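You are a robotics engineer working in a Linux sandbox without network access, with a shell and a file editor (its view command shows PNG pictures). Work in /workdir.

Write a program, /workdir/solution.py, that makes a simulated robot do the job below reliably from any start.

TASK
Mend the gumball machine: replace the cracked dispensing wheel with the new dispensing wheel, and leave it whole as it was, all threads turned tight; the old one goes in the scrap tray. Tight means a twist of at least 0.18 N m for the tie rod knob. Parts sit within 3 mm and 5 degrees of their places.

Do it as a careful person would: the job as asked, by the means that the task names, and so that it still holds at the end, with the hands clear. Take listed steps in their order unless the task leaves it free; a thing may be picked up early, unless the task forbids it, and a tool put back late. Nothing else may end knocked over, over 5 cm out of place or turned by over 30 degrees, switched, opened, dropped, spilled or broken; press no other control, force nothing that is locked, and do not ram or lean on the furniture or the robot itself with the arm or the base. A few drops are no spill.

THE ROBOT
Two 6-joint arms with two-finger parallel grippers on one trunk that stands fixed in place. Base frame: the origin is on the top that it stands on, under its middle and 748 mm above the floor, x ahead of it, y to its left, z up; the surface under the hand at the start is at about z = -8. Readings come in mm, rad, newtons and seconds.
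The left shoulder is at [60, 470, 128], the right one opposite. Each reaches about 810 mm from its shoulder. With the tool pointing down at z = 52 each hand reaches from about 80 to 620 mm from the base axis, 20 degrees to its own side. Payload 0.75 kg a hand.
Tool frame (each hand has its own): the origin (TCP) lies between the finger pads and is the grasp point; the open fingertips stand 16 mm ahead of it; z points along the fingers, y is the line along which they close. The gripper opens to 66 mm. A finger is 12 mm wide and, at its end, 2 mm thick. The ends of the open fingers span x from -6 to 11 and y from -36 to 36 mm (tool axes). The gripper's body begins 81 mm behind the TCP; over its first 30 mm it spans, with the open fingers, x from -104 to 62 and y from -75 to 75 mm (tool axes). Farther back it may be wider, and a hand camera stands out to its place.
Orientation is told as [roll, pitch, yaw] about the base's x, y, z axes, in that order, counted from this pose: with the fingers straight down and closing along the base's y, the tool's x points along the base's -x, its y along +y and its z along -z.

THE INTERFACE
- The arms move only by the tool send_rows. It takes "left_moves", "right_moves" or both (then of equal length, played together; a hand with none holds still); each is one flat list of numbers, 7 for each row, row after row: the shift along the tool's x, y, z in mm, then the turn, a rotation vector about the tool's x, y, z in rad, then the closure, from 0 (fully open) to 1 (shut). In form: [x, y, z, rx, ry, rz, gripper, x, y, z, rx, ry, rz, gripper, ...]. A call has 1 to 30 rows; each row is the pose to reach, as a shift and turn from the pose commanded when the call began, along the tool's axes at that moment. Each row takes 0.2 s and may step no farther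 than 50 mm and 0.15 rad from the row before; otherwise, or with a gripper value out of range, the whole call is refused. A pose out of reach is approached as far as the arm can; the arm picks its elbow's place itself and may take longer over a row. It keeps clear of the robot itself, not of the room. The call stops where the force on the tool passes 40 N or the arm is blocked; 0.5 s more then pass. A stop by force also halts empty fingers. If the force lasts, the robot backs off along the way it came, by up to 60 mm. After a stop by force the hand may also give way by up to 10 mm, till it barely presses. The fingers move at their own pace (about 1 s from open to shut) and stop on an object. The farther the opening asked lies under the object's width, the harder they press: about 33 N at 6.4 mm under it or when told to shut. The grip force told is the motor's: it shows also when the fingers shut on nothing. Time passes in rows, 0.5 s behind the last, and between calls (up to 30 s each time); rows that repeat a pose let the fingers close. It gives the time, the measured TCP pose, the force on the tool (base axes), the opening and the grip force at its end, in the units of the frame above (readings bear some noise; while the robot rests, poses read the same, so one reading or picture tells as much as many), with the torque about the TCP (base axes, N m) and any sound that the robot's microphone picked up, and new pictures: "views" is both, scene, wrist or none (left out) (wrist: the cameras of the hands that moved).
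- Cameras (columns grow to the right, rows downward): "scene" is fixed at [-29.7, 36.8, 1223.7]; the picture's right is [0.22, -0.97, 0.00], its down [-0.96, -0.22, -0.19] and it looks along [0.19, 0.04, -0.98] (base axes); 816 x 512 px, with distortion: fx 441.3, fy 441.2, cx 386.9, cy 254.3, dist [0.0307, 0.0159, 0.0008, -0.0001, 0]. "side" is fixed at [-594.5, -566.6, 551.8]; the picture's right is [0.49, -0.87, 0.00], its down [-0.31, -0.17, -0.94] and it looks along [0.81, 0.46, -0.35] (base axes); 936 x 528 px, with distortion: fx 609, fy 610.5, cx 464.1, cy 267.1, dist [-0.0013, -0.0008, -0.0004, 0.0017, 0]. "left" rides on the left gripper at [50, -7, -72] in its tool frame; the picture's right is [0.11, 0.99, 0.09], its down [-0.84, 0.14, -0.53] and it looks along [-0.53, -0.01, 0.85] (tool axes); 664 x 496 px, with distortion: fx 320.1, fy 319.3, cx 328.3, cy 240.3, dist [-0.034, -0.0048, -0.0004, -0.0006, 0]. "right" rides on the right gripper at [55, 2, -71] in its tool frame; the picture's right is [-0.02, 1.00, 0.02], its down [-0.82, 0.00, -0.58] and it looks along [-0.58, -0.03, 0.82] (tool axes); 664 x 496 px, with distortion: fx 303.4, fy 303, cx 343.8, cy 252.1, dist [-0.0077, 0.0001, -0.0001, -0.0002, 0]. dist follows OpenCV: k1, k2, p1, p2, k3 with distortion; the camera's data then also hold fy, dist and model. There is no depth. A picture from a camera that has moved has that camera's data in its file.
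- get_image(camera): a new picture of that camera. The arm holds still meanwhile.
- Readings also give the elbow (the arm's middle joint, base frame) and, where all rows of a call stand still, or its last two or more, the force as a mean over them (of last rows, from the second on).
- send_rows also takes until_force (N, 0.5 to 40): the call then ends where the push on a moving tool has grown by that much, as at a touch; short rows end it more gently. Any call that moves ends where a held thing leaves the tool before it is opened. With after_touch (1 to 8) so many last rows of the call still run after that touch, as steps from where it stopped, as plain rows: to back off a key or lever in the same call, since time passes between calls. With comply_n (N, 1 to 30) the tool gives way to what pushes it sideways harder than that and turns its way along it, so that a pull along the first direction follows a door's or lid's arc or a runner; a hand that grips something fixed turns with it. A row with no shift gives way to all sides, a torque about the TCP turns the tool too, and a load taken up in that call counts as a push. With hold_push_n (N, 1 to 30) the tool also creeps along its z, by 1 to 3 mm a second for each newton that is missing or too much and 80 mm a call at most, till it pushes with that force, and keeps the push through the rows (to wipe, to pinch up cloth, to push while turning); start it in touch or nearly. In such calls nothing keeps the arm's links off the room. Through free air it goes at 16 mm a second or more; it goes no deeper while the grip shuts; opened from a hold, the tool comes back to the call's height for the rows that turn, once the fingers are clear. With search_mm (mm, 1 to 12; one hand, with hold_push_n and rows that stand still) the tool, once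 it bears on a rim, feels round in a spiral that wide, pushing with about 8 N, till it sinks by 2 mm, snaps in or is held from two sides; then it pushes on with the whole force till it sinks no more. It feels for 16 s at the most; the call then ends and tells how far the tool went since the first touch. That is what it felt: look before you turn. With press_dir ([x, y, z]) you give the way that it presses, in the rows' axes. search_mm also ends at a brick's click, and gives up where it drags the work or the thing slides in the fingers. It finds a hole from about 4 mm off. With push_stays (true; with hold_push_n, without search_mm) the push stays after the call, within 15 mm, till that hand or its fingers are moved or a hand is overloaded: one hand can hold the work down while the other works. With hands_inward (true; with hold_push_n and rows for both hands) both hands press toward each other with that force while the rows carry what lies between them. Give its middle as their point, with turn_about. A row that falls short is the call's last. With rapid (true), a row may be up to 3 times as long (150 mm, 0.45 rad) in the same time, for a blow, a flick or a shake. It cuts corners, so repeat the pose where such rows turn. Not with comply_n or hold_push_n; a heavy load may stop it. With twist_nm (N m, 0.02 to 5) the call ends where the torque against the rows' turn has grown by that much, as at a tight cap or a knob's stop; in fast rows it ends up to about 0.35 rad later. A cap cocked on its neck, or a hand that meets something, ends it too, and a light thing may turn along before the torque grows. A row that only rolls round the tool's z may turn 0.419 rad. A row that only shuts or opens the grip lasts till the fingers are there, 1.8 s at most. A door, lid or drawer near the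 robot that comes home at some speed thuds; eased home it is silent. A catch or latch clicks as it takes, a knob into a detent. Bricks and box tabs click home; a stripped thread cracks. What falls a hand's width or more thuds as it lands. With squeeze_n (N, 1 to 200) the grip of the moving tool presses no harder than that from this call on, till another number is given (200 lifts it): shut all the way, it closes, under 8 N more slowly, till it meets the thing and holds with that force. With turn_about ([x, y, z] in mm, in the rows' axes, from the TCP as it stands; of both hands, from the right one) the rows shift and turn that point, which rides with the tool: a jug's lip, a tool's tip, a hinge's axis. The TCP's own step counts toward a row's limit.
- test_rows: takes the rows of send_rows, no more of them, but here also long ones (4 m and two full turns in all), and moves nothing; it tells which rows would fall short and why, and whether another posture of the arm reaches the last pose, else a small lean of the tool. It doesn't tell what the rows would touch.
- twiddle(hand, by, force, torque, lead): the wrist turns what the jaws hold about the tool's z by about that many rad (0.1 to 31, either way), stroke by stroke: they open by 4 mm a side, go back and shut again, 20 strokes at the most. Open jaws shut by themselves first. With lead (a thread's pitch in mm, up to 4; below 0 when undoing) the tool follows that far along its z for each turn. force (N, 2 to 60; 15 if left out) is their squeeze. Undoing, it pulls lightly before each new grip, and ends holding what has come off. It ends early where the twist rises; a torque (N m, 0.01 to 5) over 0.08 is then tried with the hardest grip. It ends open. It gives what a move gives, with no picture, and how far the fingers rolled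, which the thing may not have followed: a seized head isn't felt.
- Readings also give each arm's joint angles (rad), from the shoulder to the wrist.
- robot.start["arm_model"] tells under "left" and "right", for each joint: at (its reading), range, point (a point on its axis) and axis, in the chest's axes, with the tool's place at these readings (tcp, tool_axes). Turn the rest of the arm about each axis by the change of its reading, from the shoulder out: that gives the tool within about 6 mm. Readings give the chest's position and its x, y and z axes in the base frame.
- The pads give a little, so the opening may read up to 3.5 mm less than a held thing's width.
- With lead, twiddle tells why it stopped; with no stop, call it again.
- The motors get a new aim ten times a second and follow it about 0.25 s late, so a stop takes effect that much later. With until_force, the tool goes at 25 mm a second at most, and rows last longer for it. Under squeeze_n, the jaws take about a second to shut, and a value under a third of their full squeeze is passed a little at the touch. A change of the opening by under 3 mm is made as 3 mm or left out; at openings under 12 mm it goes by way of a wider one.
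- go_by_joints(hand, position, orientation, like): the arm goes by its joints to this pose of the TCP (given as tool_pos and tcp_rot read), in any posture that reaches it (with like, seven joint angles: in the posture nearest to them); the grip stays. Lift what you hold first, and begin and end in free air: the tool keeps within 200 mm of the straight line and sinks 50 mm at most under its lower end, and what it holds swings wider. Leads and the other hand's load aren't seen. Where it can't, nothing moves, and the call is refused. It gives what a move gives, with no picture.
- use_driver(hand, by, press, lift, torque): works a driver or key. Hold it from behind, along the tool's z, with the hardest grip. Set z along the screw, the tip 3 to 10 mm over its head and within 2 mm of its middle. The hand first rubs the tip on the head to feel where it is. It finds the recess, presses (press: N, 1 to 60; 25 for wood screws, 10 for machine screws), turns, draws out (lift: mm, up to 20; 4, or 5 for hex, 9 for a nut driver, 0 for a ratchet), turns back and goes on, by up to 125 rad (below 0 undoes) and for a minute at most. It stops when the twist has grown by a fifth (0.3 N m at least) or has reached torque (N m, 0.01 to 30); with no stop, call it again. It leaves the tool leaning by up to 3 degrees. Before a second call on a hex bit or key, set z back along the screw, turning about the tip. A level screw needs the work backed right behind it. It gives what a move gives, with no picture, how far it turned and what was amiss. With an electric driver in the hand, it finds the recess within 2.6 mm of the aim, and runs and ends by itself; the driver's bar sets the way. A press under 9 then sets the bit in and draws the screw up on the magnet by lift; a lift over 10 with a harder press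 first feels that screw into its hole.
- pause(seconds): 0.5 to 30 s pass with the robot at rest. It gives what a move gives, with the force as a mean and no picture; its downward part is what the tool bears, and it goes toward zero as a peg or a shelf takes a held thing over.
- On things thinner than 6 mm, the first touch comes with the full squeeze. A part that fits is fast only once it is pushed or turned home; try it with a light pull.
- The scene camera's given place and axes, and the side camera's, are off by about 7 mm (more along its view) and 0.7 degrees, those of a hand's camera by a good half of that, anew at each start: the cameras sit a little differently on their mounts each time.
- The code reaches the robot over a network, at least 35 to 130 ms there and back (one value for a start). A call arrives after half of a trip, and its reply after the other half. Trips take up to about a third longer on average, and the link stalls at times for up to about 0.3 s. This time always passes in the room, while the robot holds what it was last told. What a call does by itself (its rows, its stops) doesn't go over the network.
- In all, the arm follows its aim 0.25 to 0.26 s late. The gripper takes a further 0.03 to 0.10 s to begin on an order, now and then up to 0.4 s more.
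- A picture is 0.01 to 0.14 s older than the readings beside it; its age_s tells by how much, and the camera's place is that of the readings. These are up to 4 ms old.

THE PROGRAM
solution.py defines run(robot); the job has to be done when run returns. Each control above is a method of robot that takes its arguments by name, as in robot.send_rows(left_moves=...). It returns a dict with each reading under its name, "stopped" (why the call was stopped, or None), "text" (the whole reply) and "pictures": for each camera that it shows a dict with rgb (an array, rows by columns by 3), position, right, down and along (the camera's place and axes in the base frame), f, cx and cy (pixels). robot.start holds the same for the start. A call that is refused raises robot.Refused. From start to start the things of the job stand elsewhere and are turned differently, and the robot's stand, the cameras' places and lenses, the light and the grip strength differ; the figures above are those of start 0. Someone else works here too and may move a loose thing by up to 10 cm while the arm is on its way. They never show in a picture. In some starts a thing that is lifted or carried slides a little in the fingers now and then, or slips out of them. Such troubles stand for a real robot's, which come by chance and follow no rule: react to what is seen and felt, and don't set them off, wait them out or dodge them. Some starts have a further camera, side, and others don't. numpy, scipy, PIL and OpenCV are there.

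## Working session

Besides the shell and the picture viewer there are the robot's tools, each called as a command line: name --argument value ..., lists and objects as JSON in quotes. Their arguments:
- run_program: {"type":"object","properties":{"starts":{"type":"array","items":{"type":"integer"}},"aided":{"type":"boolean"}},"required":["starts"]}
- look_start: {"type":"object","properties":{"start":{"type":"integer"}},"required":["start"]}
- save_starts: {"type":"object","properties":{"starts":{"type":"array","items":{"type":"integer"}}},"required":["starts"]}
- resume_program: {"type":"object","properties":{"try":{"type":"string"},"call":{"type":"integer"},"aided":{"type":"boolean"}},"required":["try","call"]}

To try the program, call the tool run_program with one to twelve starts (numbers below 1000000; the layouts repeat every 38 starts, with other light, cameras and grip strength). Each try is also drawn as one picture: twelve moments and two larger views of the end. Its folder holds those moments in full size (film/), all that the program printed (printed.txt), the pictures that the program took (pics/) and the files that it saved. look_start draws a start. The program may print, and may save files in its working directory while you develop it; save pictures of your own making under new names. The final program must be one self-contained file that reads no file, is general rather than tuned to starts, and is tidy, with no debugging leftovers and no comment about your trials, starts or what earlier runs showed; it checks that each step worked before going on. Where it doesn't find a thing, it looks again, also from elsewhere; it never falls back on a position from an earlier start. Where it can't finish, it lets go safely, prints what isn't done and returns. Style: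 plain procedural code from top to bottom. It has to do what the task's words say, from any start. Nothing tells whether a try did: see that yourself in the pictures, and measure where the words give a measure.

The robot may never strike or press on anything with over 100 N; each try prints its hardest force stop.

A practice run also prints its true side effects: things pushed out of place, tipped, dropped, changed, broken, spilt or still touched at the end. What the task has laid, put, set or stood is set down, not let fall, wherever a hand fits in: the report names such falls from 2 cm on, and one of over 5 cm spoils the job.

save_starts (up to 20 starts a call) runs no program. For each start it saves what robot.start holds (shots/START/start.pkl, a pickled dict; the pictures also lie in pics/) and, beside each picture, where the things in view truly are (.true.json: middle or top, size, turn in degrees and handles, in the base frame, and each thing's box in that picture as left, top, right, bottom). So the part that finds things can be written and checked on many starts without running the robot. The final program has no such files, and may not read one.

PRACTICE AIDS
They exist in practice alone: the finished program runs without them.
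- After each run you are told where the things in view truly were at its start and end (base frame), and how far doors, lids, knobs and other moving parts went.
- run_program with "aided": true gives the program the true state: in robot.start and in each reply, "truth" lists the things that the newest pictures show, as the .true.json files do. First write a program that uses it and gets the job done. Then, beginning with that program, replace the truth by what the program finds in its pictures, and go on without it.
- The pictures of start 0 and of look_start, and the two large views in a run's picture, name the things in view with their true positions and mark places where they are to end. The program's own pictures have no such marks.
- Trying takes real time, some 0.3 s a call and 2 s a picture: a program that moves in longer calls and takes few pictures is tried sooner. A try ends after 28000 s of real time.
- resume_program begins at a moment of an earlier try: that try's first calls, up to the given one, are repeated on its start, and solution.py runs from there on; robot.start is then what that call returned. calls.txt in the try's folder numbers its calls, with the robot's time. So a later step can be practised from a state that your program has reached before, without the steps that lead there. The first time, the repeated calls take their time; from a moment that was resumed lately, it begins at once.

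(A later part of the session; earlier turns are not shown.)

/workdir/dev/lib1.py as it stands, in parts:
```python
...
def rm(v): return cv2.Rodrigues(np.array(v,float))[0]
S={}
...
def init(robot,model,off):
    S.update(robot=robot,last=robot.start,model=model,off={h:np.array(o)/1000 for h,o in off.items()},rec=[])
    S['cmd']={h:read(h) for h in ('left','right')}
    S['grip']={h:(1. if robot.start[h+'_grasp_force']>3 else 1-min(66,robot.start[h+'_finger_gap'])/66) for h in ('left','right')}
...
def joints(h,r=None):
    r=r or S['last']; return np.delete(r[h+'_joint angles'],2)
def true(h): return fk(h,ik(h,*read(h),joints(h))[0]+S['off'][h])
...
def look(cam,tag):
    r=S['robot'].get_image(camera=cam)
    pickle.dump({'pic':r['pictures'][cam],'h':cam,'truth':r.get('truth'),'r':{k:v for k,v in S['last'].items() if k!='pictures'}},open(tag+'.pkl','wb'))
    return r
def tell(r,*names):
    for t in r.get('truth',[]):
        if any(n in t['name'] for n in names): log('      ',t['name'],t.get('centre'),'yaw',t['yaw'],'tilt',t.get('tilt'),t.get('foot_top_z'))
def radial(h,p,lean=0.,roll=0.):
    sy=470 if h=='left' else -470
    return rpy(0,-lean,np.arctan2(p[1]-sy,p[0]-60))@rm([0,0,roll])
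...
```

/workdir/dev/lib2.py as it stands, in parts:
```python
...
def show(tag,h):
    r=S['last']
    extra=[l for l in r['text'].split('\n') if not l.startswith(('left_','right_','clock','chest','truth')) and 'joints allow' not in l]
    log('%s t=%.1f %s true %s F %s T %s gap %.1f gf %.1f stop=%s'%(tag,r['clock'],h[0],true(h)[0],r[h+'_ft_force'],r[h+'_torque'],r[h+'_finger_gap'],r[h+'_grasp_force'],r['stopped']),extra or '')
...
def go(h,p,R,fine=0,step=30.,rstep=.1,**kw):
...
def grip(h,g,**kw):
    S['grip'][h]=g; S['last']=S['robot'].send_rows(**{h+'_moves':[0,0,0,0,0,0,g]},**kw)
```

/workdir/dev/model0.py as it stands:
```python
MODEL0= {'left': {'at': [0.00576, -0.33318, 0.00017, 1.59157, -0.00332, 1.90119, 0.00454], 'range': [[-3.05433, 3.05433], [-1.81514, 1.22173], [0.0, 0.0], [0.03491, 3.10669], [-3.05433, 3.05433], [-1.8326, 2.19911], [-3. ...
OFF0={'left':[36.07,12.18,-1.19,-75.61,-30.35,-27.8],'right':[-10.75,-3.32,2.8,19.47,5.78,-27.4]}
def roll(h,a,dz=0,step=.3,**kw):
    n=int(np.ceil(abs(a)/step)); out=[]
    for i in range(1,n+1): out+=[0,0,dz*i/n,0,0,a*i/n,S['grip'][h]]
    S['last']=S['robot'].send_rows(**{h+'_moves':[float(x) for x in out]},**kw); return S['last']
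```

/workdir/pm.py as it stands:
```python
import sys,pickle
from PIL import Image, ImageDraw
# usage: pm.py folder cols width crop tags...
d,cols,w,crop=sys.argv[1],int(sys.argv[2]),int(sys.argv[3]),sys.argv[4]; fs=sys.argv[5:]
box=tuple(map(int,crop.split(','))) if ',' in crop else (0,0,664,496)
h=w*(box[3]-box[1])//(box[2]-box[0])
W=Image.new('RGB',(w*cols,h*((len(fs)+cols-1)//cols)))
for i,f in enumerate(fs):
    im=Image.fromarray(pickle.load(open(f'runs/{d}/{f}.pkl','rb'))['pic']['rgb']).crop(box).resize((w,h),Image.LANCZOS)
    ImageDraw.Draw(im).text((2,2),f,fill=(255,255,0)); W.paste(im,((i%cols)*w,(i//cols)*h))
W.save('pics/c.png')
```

View /workdir/pics/c.png

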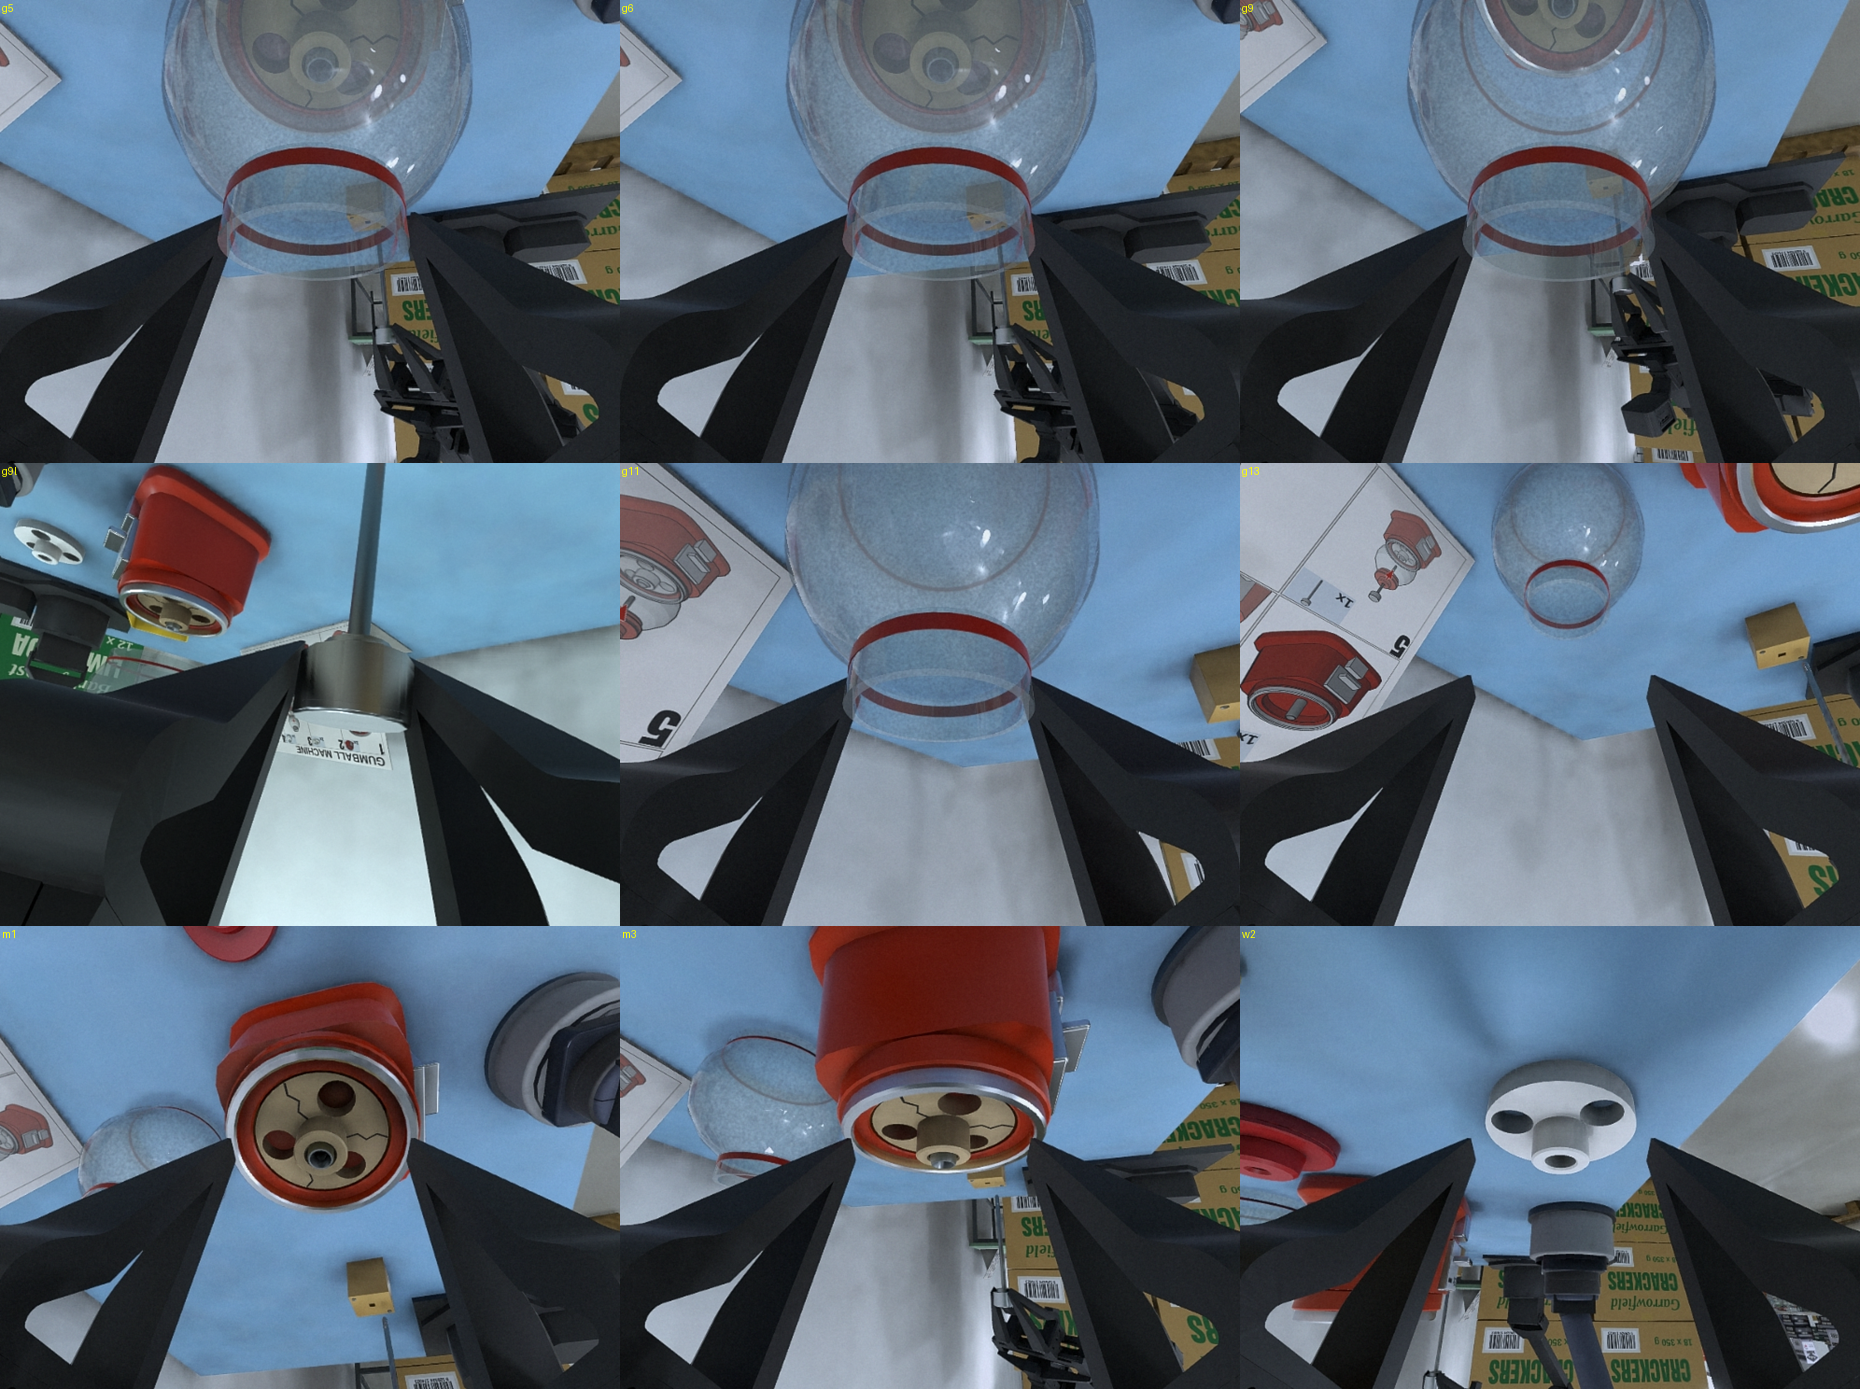

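```bash
cd /workdir
tail -3 runs/011_start0/calls.txt; cat > dev/e10.py <<'E'
def run(robot):
    init(robot,MODEL0,OFF0)
    h='right'; S['grip'][h]=0; K=np.array([195.7,-29.3,118.])
    R=radial(h,K,.25); G=K-Z*7-R[:,2]*8-R[:,0]*3
    go(h,G+Z*30,R,2); look(h,'o0'); go(h,G,R,2,step=6); show('at',h); tell(look(h,'o1'),'cracked')
    grip(h,1.); show('shut',h); tell(look(h,'o2'),'cracked','body'); p,R=true(h)
    for i,dz in enumerate((15,40,70)):
        go(h,p+[0,0,dz],R,step=5); show('up',h); tell(look(h,'o%d'%(i+3)),'cracked','body')
    p=np.array([213,-340,200.]); R=radial(h,p,.25); go(h,p,R); look(h,'t0'); p[2]=60; go(h,p,R); tell(look(h,'t1'),'cracked')
    for z in (35,30,26,22):
        p[2]=z; go(h,p,R,step=3); show('down',h)
    tell(look(h,'t2'),'cracked'); grip(h,.3); p,R=true(h); go(h,p+Z*150,R); grip(h,0); tell(look(h,'t3'),'cracked')
    for i,(l,d,az) in enumerate(((0,150,0),(0,60,0),(.3,100,0),(.6,60,0),(.5,80,.6),(.5,80,-.6),(-.2,70,0),(-.2,35,0),(.4,35,0))):
        R=rm(Z*az)@radial(h,K,l); p=K-R[:,2]*d+R[:,0]*d*.3; go(h,p,R); look(h,'e%d'%i)
    W=np.array([32,-213,25.])
    go(h,[150,-200,220],radial(h,[150,-200],0))
    R=radial(h,W,.25); R=rm(Z*(np.arctan2(441,135.7)-np.arctan2(257,-28)-np.radians(8)))@R; G=W-Z*7-R[:,2]*8-R[:,0]*3
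    go(h,G+Z*30,R,2); look(h,'n0'); go(h,G,R,2,step=6); show('at',h)
    grip(h,1.); show('shut',h); tell(look(h,'n1'),'new'); p,R=true(h); go(h,p+Z*170,R); tell(look(h,'n2'),'new')
    R=radial(h,K,.25); G=K-Z*7-R[:,2]*8-R[:,0]*3; go(h,G+Z*70,R); tell(look(h,'n3'),'new','body'); go(h,G+Z*45,R,2); tell(look(h,'n4'),'new')
    for z in (38,30,22,15,10,5,0,-4):
        go(h,G+Z*z,R,step=3); show('down',h); tell(look(h,'nd%d'%z),'new','body')
    grip(h,.3); tell(look(h,'n5'),'new','body'); go(h,G+Z*60,R); grip(h,0); look(h,'n6')
    p=np.array([200,90,330.]); go('left',[205,262,330.],radial('left',[205,262],.8)); go('left',p,radial('left',p,.8))
    p=np.array([190,40,200.]); go(h,p,radial(h,p,.8)); look(h,'tip0');  p=np.array([190,30,260.]); go(h,p,radial(h,p,.8)); tell(look(h,'tip1'),'rod')
    go(h,G+Z*60,R); go('left',[205,262,330.],radial('left',[205,262],.8))
E
cat dev/lib1.py dev/lib2.py dev/model0.py dev/e10.py > solution.py
```

```text
261 305.6 s send_rows
262 307.6 s send_rows
263 307.7 s get_image
```

resume_program --try "011_start0" --call 263 --aided true

```text
start 0: the program ran to its end; ended at 393 s after 93 calls; force stops 0; side effects: gum rod is still touched; picture: runs/012_start0/film.png
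truly, at the start (base frame, mm): new dispensing wheel middle [32.0, -213.0, 9.0], turned -104.0 degrees; machine globe middle [196.0, -27.0, 161.0], turned -96.0 degrees; machine lid middle [196.0, -27.0, 227.0], turned -96.0 degrees; tie rod knob middle [196.0, -27.0, 186.0], turned -96.0 degrees; cracked dispensing wheel middle [196.0, -27.0, 102.0], turned -96.0 degrees; gum scrap top [213.0, -340.0, -4.0], turned -79.0 degrees; scrap tray middle [213.0, -340.0, 9.0], turned -79.0 degrees; machine leaflet middle [538.0, -232.0, 117.0], turned -98.0 degrees
truly, at the end (base frame, mm): new dispensing wheel middle [195.0, -29.0, 102.0], turned -96.0 degrees; machine globe middle [366.0, -7.0, 53.0], turned -113.0 degrees; machine lid middle [220.0, -171.0, 6.0], turned -104.0 degrees; tie rod knob middle [201.0, 255.0, 261.0], turned 114.0 degrees; cracked dispensing wheel middle [217.0, -336.0, 12.0], turned -127.0 degrees; gum scrap top [213.0, -340.0, -4.0], turned -79.0 degrees; machine body middle [190.0, -29.0, 57.0], turned -96.0 degrees; scrap tray middle [213.0, -340.0, 9.0], turned -79.0 degrees; machine leaflet middle [538.0, -232.0, 117.0], turned -98.0 degrees
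```

```bash
cd /workdir && grep -v body runs/012_start0/log.txt | cut -c1-130 && python3 pm.py 012_start0 3 620 130,0,530,300 o2 o5 t2 e6 e7 e8 n4 nd15 tip0
```

```text
    fine 0 [-0.3  2.7 -3.4] [-0.3  0.1  0.2]
    fine 1 [-1.   0.9 -0.8] [ 0.3 -0.1  0.4]
    fine 2 [-0.5  0.1  0.5] [ 0.1  0.1 -0.1]
    fine 0 [ 0.5 -0.   2.8] [ 0.5 -0.2 -0.2]
    fine 1 [1.1 0.2 0.7] [-0.3 -0.  -0.2]
    fine 2 [1.4 0.9 0.5] [ 0.  -0.2 -0.1]
at t=313.5 r true [197.4 -27.5 120. ] F [1.3, 4.6, 1.9] T [-0.06, 0.08, -0.02] gap 65.9 gf 0.1 stop=None 
       cracked dispensing wheel [196.0, -29.0, 102.0] yaw -96.0 tilt 0 [85.0, 118.0]
shut t=315.0 r true [196.6 -27.8 118.2] F [0.4, 3.4, 0.5] T [-0.04, 0.03, -0.06] gap 29.6 gf 32.5 stop=None 
       cracked dispensing wheel [195.0, -29.0, 102.0] yaw -96.0 tilt 0 [85.0, 118.0]
up t=316.2 r true [196.6 -27.3 130.4] F [0.1, -0.2, -2.5] T [0.05, -0.06, 0.05] gap 29.6 gf 33.0 stop=None 
       cracked dispensing wheel [195.0, -29.0, 114.0] yaw -96.0 tilt 0 [97.0, 131.0]
up t=318.1 r true [196.9 -27.  159.4] F [-0.1, 1.4, -3.0] T [0.05, 0.02, -0.01] gap 29.6 gf 33.2 stop=None 
       cracked dispensing wheel [196.0, -28.0, 143.0] yaw -96.0 tilt 0 [127.0, 159.0]
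up t=320.0 r true [196.7 -26.7 191.1] F [0.1, 0.5, -2.8] T [0.05, -0.03, -0.02] gap 29.6 gf 32.8 stop=None 
       cracked dispensing wheel [196.0, -28.0, 175.0] yaw -96.0 tilt 0 [158.0, 191.0]
       cracked dispensing wheel [211.0, -343.0, 41.0] yaw -128.0 tilt 0 [25.0, 57.0]
down t=327.6 r true [ 211.1 -341.1   32.4] F [1.3, -1.6, 1.9] T [-0.04, 0.1, 0.0] gap 29.6 gf 33.0 stop=None 
down t=328.6 r true [ 213.7 -339.4   29.9] F [-3.4, -0.5, 7.8] T [-0.34, -0.02, -0.11] gap 29.6 gf 33.5 stop=None 
down t=329.6 r true [ 215.9 -337.7   29.3] F [-6.3, -3.3, 23.5] T [-0.09, 0.29, -0.02] gap 29.6 gf 32.5 stop=None 
down t=330.8 r true [ 217.6 -336.1   28.6] F [-8.3, -7.9, 38.3] T [-0.2, 0.21, -0.09] gap 29.6 gf 33.3 stop=None 
       cracked dispensing wheel [217.0, -336.0, 12.0] yaw -127.0 tilt 0 [-4.0, 29.0]
       cracked dispensing wheel [217.0, -336.0, 12.0] yaw -127.0 tilt 0 [-4.0, 29.0]
    fine 0 [ 2.4 -1.3  4.4] [ 0.4 -0.4  0. ]
    fine 1 [ 0.2  0.2 -0.3] [ 0.1 -0.5 -0.2]
    fine 0 [-0.7 -1.1 -1.1] [-0.2 -0.2 -0.3]
    fine 1 [-1.1  0.3 -0.6] [-0.1  0.3  0.4]
    fine 2 [-0.8  1.2  0.1] [0.1 0.2 0.4]
at t=361.7 r true [  31.6 -211.    26.6] F [0.9, 1.0, -2.8] T [0.01, 0.03, 0.04] gap 65.5 gf 0.0 stop=None 
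shut t=363.1 r true [  31.2 -209.1   27.7] F [-0.7, 1.8, 0.0] T [-0.01, -0.07, -0.05] gap 29.6 gf 33.0 stop=None 
       new dispensing wheel [29.0, -210.0, 9.0] yaw -104.0 tilt 0 [-8.0, 26.0]
       new dispensing wheel [29.0, -213.0, 177.0] yaw -103.0 tilt 0 [160.0, 193.0]
       new dispensing wheel [196.0, -30.0, 168.0] yaw -96.0 tilt 1 [151.0, 185.0]
    fine 0 [ 1.2 -0.1 -1.2] [-0.6  0.5 -0. ]
    fine 1 [ 0.1 -0.3 -4.6] [-0.6  0.  -0.2]
    fine 2 [-0.2  0.2 -4.7] [-0.4 -0.1  0.2]
       new dispensing wheel [195.0, -30.0, 141.0] yaw -96.0 tilt 1 [124.0, 158.0]
down t=370.9 r true [195.7 -28.3 156.6] F [1.7, 5.5, -0.5] T [-0.11, -0.06, 0.03] gap 29.6 gf 33.2 stop=None 
       new dispensing wheel [195.0, -30.0, 138.0] yaw -96.0 tilt 0 [121.0, 154.0]
down t=372.1 r true [195.5 -28.2 151.7] F [-0.5, -0.7, 0.8] T [-0.01, -0.01, -0.04] gap 29.6 gf 33.1 stop=None 
       new dispensing wheel [194.0, -29.0, 133.0] yaw -96.0 tilt 0 [116.0, 149.0]
down t=373.6 r true [196.6 -28.6 141.9] F [-0.1, -0.5, 1.7] T [-0.08, -0.01, 0.05] gap 29.6 gf 33.5 stop=None 
       new dispensing wheel [196.0, -30.0, 123.0] yaw -96.0 tilt 0 [106.0, 139.0]
down t=374.9 r true [196.7 -28.6 134.2] F [0.0, 0.5, 1.5] T [-0.02, 0.04, -0.01] gap 29.6 gf 32.8 stop=None 
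       new dispensing wheel [195.0, -30.0, 115.0] yaw -96.0 tilt 0 [98.0, 132.0]
down t=376.0 r true [195.6 -28.1 129. ] F [1.1, -0.4, 2.1] T [-0.11, -0.02, -0.01] gap 29.6 gf 33.1 stop=None 
       new dispensing wheel [195.0, -29.0, 110.0] yaw -96.0 tilt 0 [93.0, 126.0]
down t=377.1 r true [196.  -28.7 123.7] F [-0.9, -1.8, 0.2] T [0.09, -0.01, -0.05] gap 29.6 gf 32.4 stop=None 
       new dispensing wheel [195.0, -30.0, 104.0] yaw -96.0 tilt 0 [87.0, 121.0]
down t=378.1 r true [196.2 -27.5 120.7] F [0.5, 0.8, 7.2] T [-0.19, 0.37, 0.13] gap 29.6 gf 32.6 stop=None 
       new dispensing wheel [195.0, -29.0, 102.0] yaw -96.0 tilt 0 [85.0, 118.0]
down t=379.2 r true [196.3 -27.2 120.7] F [1.9, 0.4, 11.4] T [-0.19, 0.36, 0.07] gap 29.6 gf 33.0 stop=None 
       new dispensing wheel [195.0, -28.0, 102.0] yaw -96.0 tilt 0 [85.0, 118.0]
       new dispensing wheel [195.0, -29.0, 102.0] yaw -96.0 tilt 0 [85.0, 118.0]
       tie rod knob [198.0, 83.0, 258.0] yaw 99.0 tilt 1 [181.0, 335.0]
```

View /workdir/pics/c.png

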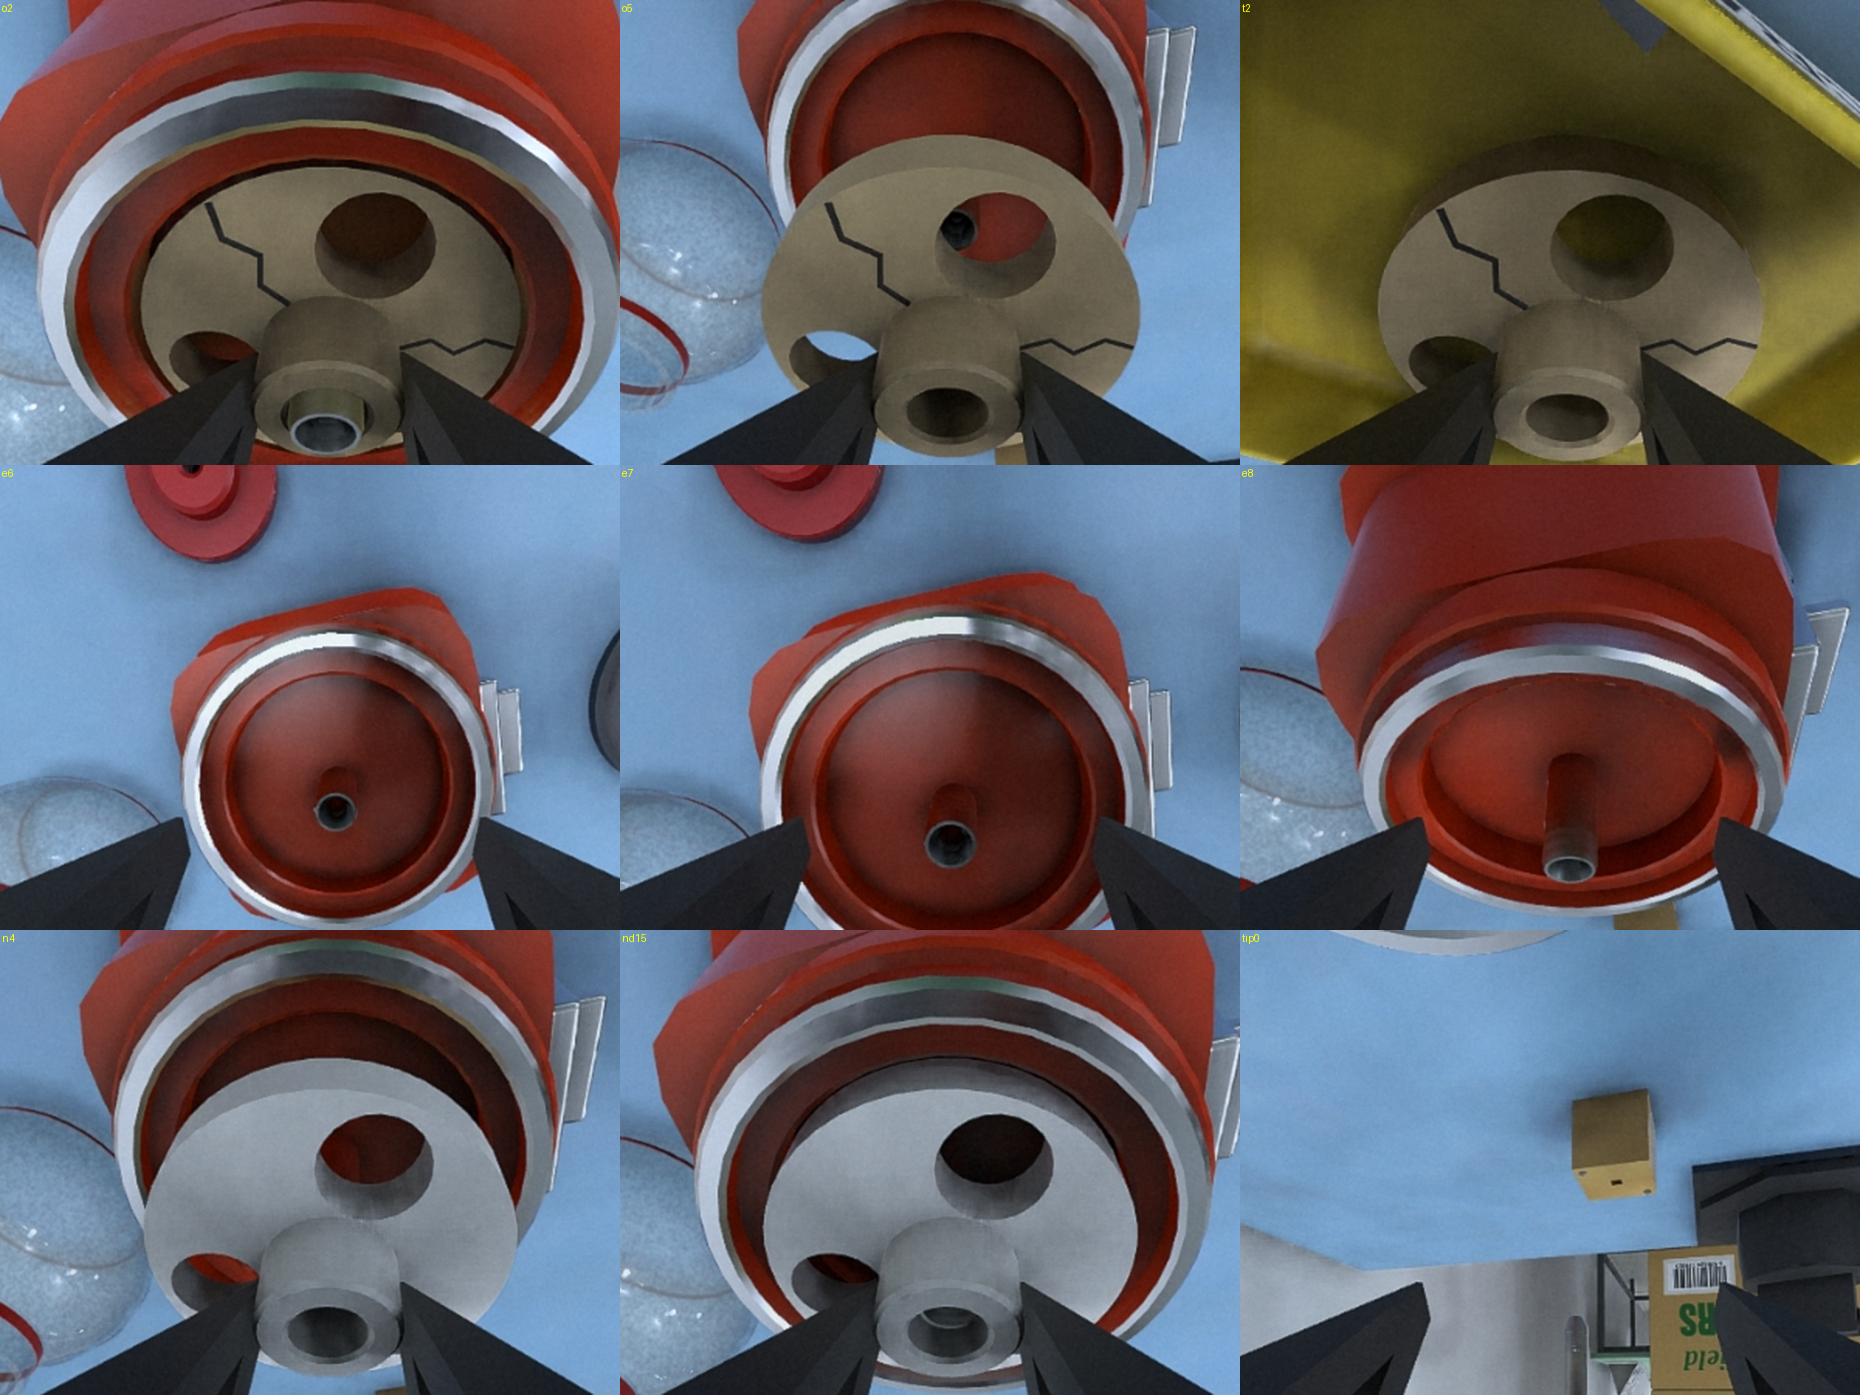

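```bash
cd /workdir
tail -1 runs/012_start0/calls.txt; cat > dev/e11.py <<'E'
def run(robot):
    init(robot,MODEL0,OFF0)
    h='right'; S['grip'][h]=0; K=np.array([195.5,-29.2,0.])
    P=np.array([366,-7,107.]); R=radial(h,[365,-10],.5); G=P-R[:,2]*8-R[:,0]*3; fw=R[:,2]*[1,1,0]; fw/=np.linalg.norm(fw)
    go(h,G-fw*45+Z*90,R); go(h,G-fw*35+Z*6,R,2); go(h,G,R,2,step=6); grip(h,1.); show('shut',h); tell(look(h,'g0'),'globe'); p,R=true(h); go(h,p+Z*160,R)
    R=radial(h,K,.5); G=K+Z*215-R[:,2]*8-R[:,0]*3; go(h,G+Z*55,R); tell(look(h,'g1'),'globe'); go(h,G+Z*35,R,2); tell(look(h,'g2'),'globe')
    for z in (25,18,12,6,0,-4):
        go(h,G+Z*z,R,step=3); show('down',h)
    tell(look(h,'g3'),'globe','new'); grip(h,0); p,R=true(h); go(h,p-R[:,2]*50,R); tell(look(h,'g4'),'globe','new')
    P=np.array([220,-171,16.]); R=radial(h,[215,-180],.5); G=P-R[:,2]*8-R[:,0]*3
    go(h,G+Z*250,R); go(h,G+Z*40,R,1); look(h,'l0'); go(h,G,R,2,step=6); grip(h,1.); show('shut',h); tell(look(h,'l1'),'lid'); go(h,G+Z*260,R)
    R=radial(h,K,.5); G=K+Z*237-R[:,2]*8-R[:,0]*3; go(h,G+Z*45,R); tell(look(h,'l2'),'lid'); go(h,G+Z*22,R,2); tell(look(h,'l3'),'lid')
    for z in (12,6,0,-4):
        go(h,G+Z*z,R,step=3); show('down',h)
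    tell(look(h,'l4'),'lid','globe'); grip(h,0); p,R=true(h); go(h,p-R[:,2]*50,R); tell(look(h,'l5'),'lid','globe')
    p=np.array([160,-150,290.]); go(h,p,radial(h,p,.7))
    h='left'; R=radial(h,K,.8); G=K+Z*262-R[:,2]*5
    go(h,[200,100,420],radial(h,[200,100],.8)); go(h,G+Z*145,R,2); tell(look('right','r0'),'rod')
    for z in (125,115,105,70,30,18,12,6,0,-4):
        go(h,G+Z*z,R,step=4); show('down',h); tell(look('right','rd%d'%z),'rod')
    tell(look(h,'r1'),'rod','lid','globe'); grip(h,0); p,R=true(h); go(h,p-R[:,2]*60,R); tell(look(h,'r2'),'rod','lid','globe')
    p=np.array([170,220,330.]); go(h,p,radial(h,p,.7)); look(h,'r3')
E
cat dev/lib1.py dev/lib2.py dev/model0.py dev/e11.py > solution.py; cat dev/e7.py
```

```text
356 393.2 s send_rows
def run(robot):
    import os; log(os.getcwd(), os.path.exists('/workdir/shots'), os.listdir('.'))
    init(robot,MODEL0,OFF0)
    h='right'; K=np.array([196,-27,266.]); R=radial(h,K,0,1.5); S['grip'][h]=.2
    for i in range(9):
        go(h,K,R,1,step=8)
        grip(h,1.); show('shut',h)
        roll(h,-3.,-1.5); show('rolled',h)
        tell(look('left','t%d'%i),'rod')
        grip(h,.2); show('open',h); roll(h,3.,1.5); K[2]+=.4
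```

resume_program --try "012_start0" --call 356 --aided true

```text
start 0: the program ran to its end; ended at 470 s after 80 calls; force stops 0; side effects: none; picture: runs/013_start0/film.png
truly, at the start (base frame, mm): new dispensing wheel middle [32.0, -213.0, 9.0], turned -104.0 degrees; machine globe middle [196.0, -27.0, 161.0], turned -96.0 degrees; machine lid middle [196.0, -27.0, 227.0], turned -96.0 degrees; tie rod knob middle [196.0, -27.0, 186.0], turned -96.0 degrees; cracked dispensing wheel middle [196.0, -27.0, 102.0], turned -96.0 degrees; gum scrap top [213.0, -340.0, -4.0], turned -79.0 degrees; scrap tray middle [213.0, -340.0, 9.0], turned -79.0 degrees; machine leaflet middle [538.0, -232.0, 117.0], turned -98.0 degrees
truly, at the end (base frame, mm): new dispensing wheel middle [195.0, -28.0, 102.0], turned -96.0 degrees; machine globe middle [195.0, -30.0, 161.0], turned -94.0 degrees; machine lid middle [196.0, -29.0, 227.0], turned -93.0 degrees; tie rod knob middle [196.0, -29.0, 194.0], turned 94.0 degrees; cracked dispensing wheel middle [217.0, -336.0, 12.0], turned -127.0 degrees; gum scrap top [213.0, -340.0, -4.0], turned -79.0 degrees; machine body middle [191.0, -28.0, 57.0], turned -96.0 degrees; scrap tray middle [213.0, -340.0, 9.0], turned -79.0 degrees; machine leaflet middle [538.0, -232.0, 117.0], turned -98.0 degrees
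```

```bash
cd /workdir && cut -c1-150 runs/013_start0/log.txt; tail -1 runs/013_start0/calls.txt
```

```text
    fine 0 [ 0.6  1.  -2.6] [-0.2  0.3 -0.3]
    fine 1 [-0.2  1.  -3.8] [-0.1  0.3 -0. ]
    fine 2 [-0.3  0.9 -4. ] [-0.2  0.1  0.2]
    fine 0 [-0.6  0.5  3.8] [ 0.2 -0.1  0.3]
    fine 1 [-0.1 -0.1  0.1] [-0.1  0.  -0. ]
shut t=401.8 r true [365.3  -8.2 115. ] F [-1.1, -2.6, 2.0] T [0.15, 0.04, 0.02] gap 62.0 gf 32.7 stop=None 
       machine globe [367.0, -4.0, 53.0] yaw -111.0 tilt 0 [-8.0, 114.0]
       machine globe [197.0, -26.0, 213.0] yaw -95.0 tilt 1 [151.0, 274.0]
    fine 0 [-1.7 -0.  -1. ] [-0.2 -0.3  0.1]
    fine 1 [ 0.4 -0.2  0.2] [0.3 0.3 0.1]
       machine globe [196.0, -26.0, 198.0] yaw -95.0 tilt 1 [137.0, 260.0]
down t=408.9 r true [196.4 -31.3 247.1] F [-0.9, 0.0, -2.4] T [0.06, -0.03, 0.04] gap 62.0 gf 32.9 stop=None 
down t=409.9 r true [194.1 -30.6 243.2] F [-0.6, 0.0, 0.1] T [-0.05, -0.01, -0.02] gap 62.0 gf 32.9 stop=None 
down t=411.1 r true [194.4 -30.6 236.8] F [0.2, -0.1, 0.5] T [-0.09, 0.09, 0.04] gap 62.0 gf 33.2 stop=None 
down t=412.3 r true [195.5 -29.9 230.8] F [-0.9, -0.9, 6.6] T [-0.32, 0.18, 0.02] gap 62.0 gf 33.2 stop=None 
down t=413.6 r true [195.3 -29.8 230.5] F [-0.5, -2.5, 10.2] T [-0.24, 0.01, -0.07] gap 62.0 gf 33.1 stop=None 
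down t=415.1 r true [195.7 -29.1 230.5] F [-0.1, -3.3, 8.8] T [-0.1, 0.07, 0.05] gap 62.0 gf 33.1 stop=None 
       new dispensing wheel [195.0, -29.0, 102.0] yaw -96.0 tilt 0 [85.0, 118.0]
       machine globe [196.0, -27.0, 162.0] yaw -95.0 tilt 1 [100.0, 223.0]
       new dispensing wheel [195.0, -29.0, 102.0] yaw -96.0 tilt 0 [85.0, 118.0]
       machine globe [196.0, -27.0, 161.0] yaw -95.0 tilt 0 [101.0, 222.0]
    fine 0 [-1.7 -3.9  0.4] [-0.1  0.1 -0.4]
    fine 1 [-2.3 -1.2 -3.6] [-0.2  0.4 -0.1]
    fine 0 [-0.7 -0.6 -1.2] [-0.3  0.3 -0.2]
    fine 1 [-0.6 -0.3 -1.2] [-0.2  0.2 -0. ]
    fine 2 [-0.2  1.3 -0.4] [0.4 0.1 0.3]
shut t=429.1 r true [ 219.8 -171.5   24.1] F [1.5, 2.6, 0.3] T [-0.09, 0.0, 0.06] gap 37.1 gf 32.8 stop=None 
       machine lid [219.0, -171.0, 6.0] yaw -103.0 tilt 0 [-8.0, 21.0]
       machine lid [194.0, -31.0, 274.0] yaw -93.0 tilt 1 [259.0, 288.0]
    fine 0 [-0.6  1.4 -2.1] [-0.7  0.3  0.2]
    fine 1 [-0.2  0.3 -0.8] [ 0. -0.  0.]
    fine 2 [ 1.  -0.4  0.5] [-0.1 -0.2 -0. ]
       machine lid [196.0, -32.0, 251.0] yaw -93.0 tilt 0 [237.0, 265.0]
down t=437.1 r true [194.9 -30.7 256.9] F [2.0, 5.0, 1.5] T [-0.09, -0.01, -0.04] gap 37.1 gf 32.7 stop=None 
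down t=438.1 r true [195.7 -29.3 252.7] F [0.0, 3.3, 4.8] T [0.05, 0.18, 0.02] gap 37.1 gf 32.6 stop=None 
down t=439.4 r true [195.8 -29.7 251.4] F [0.7, 1.8, 9.0] T [0.09, -0.05, 0.0] gap 37.1 gf 32.9 stop=None 
down t=440.8 r true [195.4 -30.4 244.5] F [0.4, 0.2, 7.3] T [-0.25, 0.04, 0.02] gap 37.1 gf 33.1 stop=None 
       machine globe [195.0, -30.0, 161.0] yaw -94.0 tilt 0 [101.0, 222.0]
       machine lid [195.0, -31.0, 228.0] yaw -93.0 tilt 1 [213.0, 242.0]
       machine globe [195.0, -30.0, 161.0] yaw -94.0 tilt 0 [101.0, 222.0]
       machine lid [195.0, -31.0, 227.0] yaw -92.0 tilt 0 [213.0, 241.0]
    fine 0 [-1.1 -1.5 -1.5] [ 0.4 -0.2 -0.2]
    fine 1 [-0.5 -1.9 -0.8] [ 0.2 -0.2 -0. ]
    fine 2 [-2.1 -2.6 -1.3] [ 0.1  0.4 -0.3]
       tie rod knob [193.0, -33.0, 338.0] yaw 94.0 tilt 2 [260.0, 415.0]
down t=451.7 l true [195.5 -25.7 389.1] F [2.4, -6.4, 4.6] T [0.09, 0.05, -0.06] gap 30.0 gf 33.1 stop=None 
       tie rod knob [196.0, -30.0, 318.0] yaw 95.0 tilt 2 [241.0, 395.0]
down t=453.0 l true [195.7 -25.3 379.4] F [2.4, -6.6, 4.4] T [0.04, 0.05, -0.05] gap 30.0 gf 33.1 stop=None 
       tie rod knob [196.0, -30.0, 308.0] yaw 95.0 tilt 1 [231.0, 385.0]
down t=454.3 l true [194.3 -26.7 370.6] F [1.7, -7.0, 4.1] T [0.11, 0.02, 0.0] gap 30.0 gf 32.5 stop=None 
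       tie rod knob [195.0, -31.0, 299.0] yaw 94.0 tilt 1 [222.0, 376.0]
down t=456.8 l true [193.5 -26.2 335.8] F [1.6, -5.7, 2.8] T [0.09, 0.02, -0.01] gap 30.0 gf 32.8 stop=None 
       tie rod knob [194.0, -31.0, 265.0] yaw 94.0 tilt 2 [187.0, 342.0]
down t=459.7 l true [193.1 -25.9 295.7] F [2.2, -6.1, 2.5] T [0.11, 0.03, 0.03] gap 30.0 gf 33.0 stop=None 
       tie rod knob [194.0, -31.0, 224.0] yaw 94.0 tilt 2 [147.0, 302.0]
down t=461.1 l true [195.  -26.  283.4] F [0.9, -2.8, 1.8] T [0.13, -0.01, -0.03] gap 30.0 gf 33.2 stop=None 
       tie rod knob [197.0, -30.0, 212.0] yaw 95.0 tilt 2 [135.0, 289.0]
down t=462.2 l true [194.3 -25.3 277.7] F [-0.8, -0.4, 0.1] T [-0.06, -0.04, 0.07] gap 30.0 gf 32.8 stop=None 
       tie rod knob [196.0, -29.0, 206.0] yaw 95.0 tilt 1 [129.0, 284.0]
down t=463.5 l true [194.2 -25.4 272.6] F [-0.3, -1.7, 2.1] T [0.07, 0.07, -0.01] gap 30.0 gf 33.0 stop=None 
       tie rod knob [196.0, -30.0, 201.0] yaw 95.0 tilt 2 [124.0, 279.0]
down t=464.6 l true [195.1 -25.8 267.9] F [-0.5, -0.8, 3.4] T [0.25, 0.08, 0.0] gap 30.0 gf 32.9 stop=None 
       tie rod knob [196.0, -30.0, 196.0] yaw 94.0 tilt 1 [119.0, 273.0]
down t=465.6 l true [194.3 -25.6 265. ] F [-0.6, 2.3, 7.6] T [0.18, 0.23, -0.05] gap 30.0 gf 32.7 stop=None 
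       tie rod knob [196.0, -29.0, 194.0] yaw 94.0 tilt 0 [117.0, 271.0]
       machine globe [195.0, -30.0, 161.0] yaw -94.0 tilt 0 [101.0, 222.0]
       machine lid [196.0, -29.0, 227.0] yaw -93.0 tilt 0 [213.0, 241.0]
       tie rod knob [196.0, -29.0, 194.0] yaw 94.0 tilt 0 [117.0, 271.0]
       machine globe [195.0, -30.0, 161.0] yaw -94.0 tilt 0 [101.0, 222.0]
       machine lid [196.0, -29.0, 227.0] yaw -93.0 tilt 0 [213.0, 241.0]
       tie rod knob [196.0, -29.0, 194.0] yaw 94.0 tilt 0 [117.0, 271.0]
436 470.2 s get_image
```

```bash
cd /workdir
cat > dev/e12.py <<'E'
def run(robot):
    init(robot,MODEL0,OFF0)
    h='right'; K=np.array([195.7,-29,269.]); R=radial(h,K,0,-1.5); S['grip'][h]=.2
    go(h,K+[-10,-40,40],R); go(h,K+Z*25,R)
    for i in range(17):
        go(h,K,R,1,step=8)
        grip(h,1.); show('shut',h)
        r=roll(h,3.,1.5,step=.25,twist_nm=.2); show('rolled %.2f'%joints(h)[5],h)
        tell(look('left','t%d'%i),'rod','new')
        grip(h,.2); show('open',h); roll(h,-1.5-joints(h)[5],-1.5); K[2]-=.5
        if r['stopped'] and i>8: break
E
cat dev/lib1.py dev/lib2.py dev/model0.py dev/e12.py > solution.py
```

```text
(no output)
```

resume_program --try "013_start0" --call 436 --aided true

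```text
start 0: the program ran to its end; ended at 625 s after 107 calls; force stops 0; side effects: the hand isn't clear of gum lid; picture: runs/014_start0/film.png
truly, at the start (base frame, mm): new dispensing wheel middle [32.0, -213.0, 9.0], turned -104.0 degrees; machine globe middle [196.0, -27.0, 161.0], turned -96.0 degrees; machine lid middle [196.0, -27.0, 227.0], turned -96.0 degrees; tie rod knob middle [196.0, -27.0, 186.0], turned -96.0 degrees; cracked dispensing wheel middle [196.0, -27.0, 102.0], turned -96.0 degrees; gum scrap top [213.0, -340.0, -4.0], turned -79.0 degrees; scrap tray middle [213.0, -340.0, 9.0], turned -79.0 degrees; machine leaflet middle [538.0, -232.0, 117.0], turned -98.0 degrees
truly, at the end (base frame, mm): new dispensing wheel middle [195.0, -28.0, 102.0], turned -96.0 degrees; machine globe middle [195.0, -30.0, 161.0], turned -94.0 degrees; machine lid middle [196.0, -30.0, 227.0], turned -93.0 degrees; tie rod knob middle [196.0, -29.0, 186.0], turned 125.0 degrees; cracked dispensing wheel middle [217.0, -336.0, 12.0], turned -127.0 degrees; gum scrap top [213.0, -340.0, -4.0], turned -79.0 degrees; machine body middle [191.0, -28.0, 57.0], turned -96.0 degrees; scrap tray middle [213.0, -340.0, 9.0], turned -79.0 degrees; machine leaflet middle [538.0, -232.0, 117.0], turned -98.0 degrees
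```

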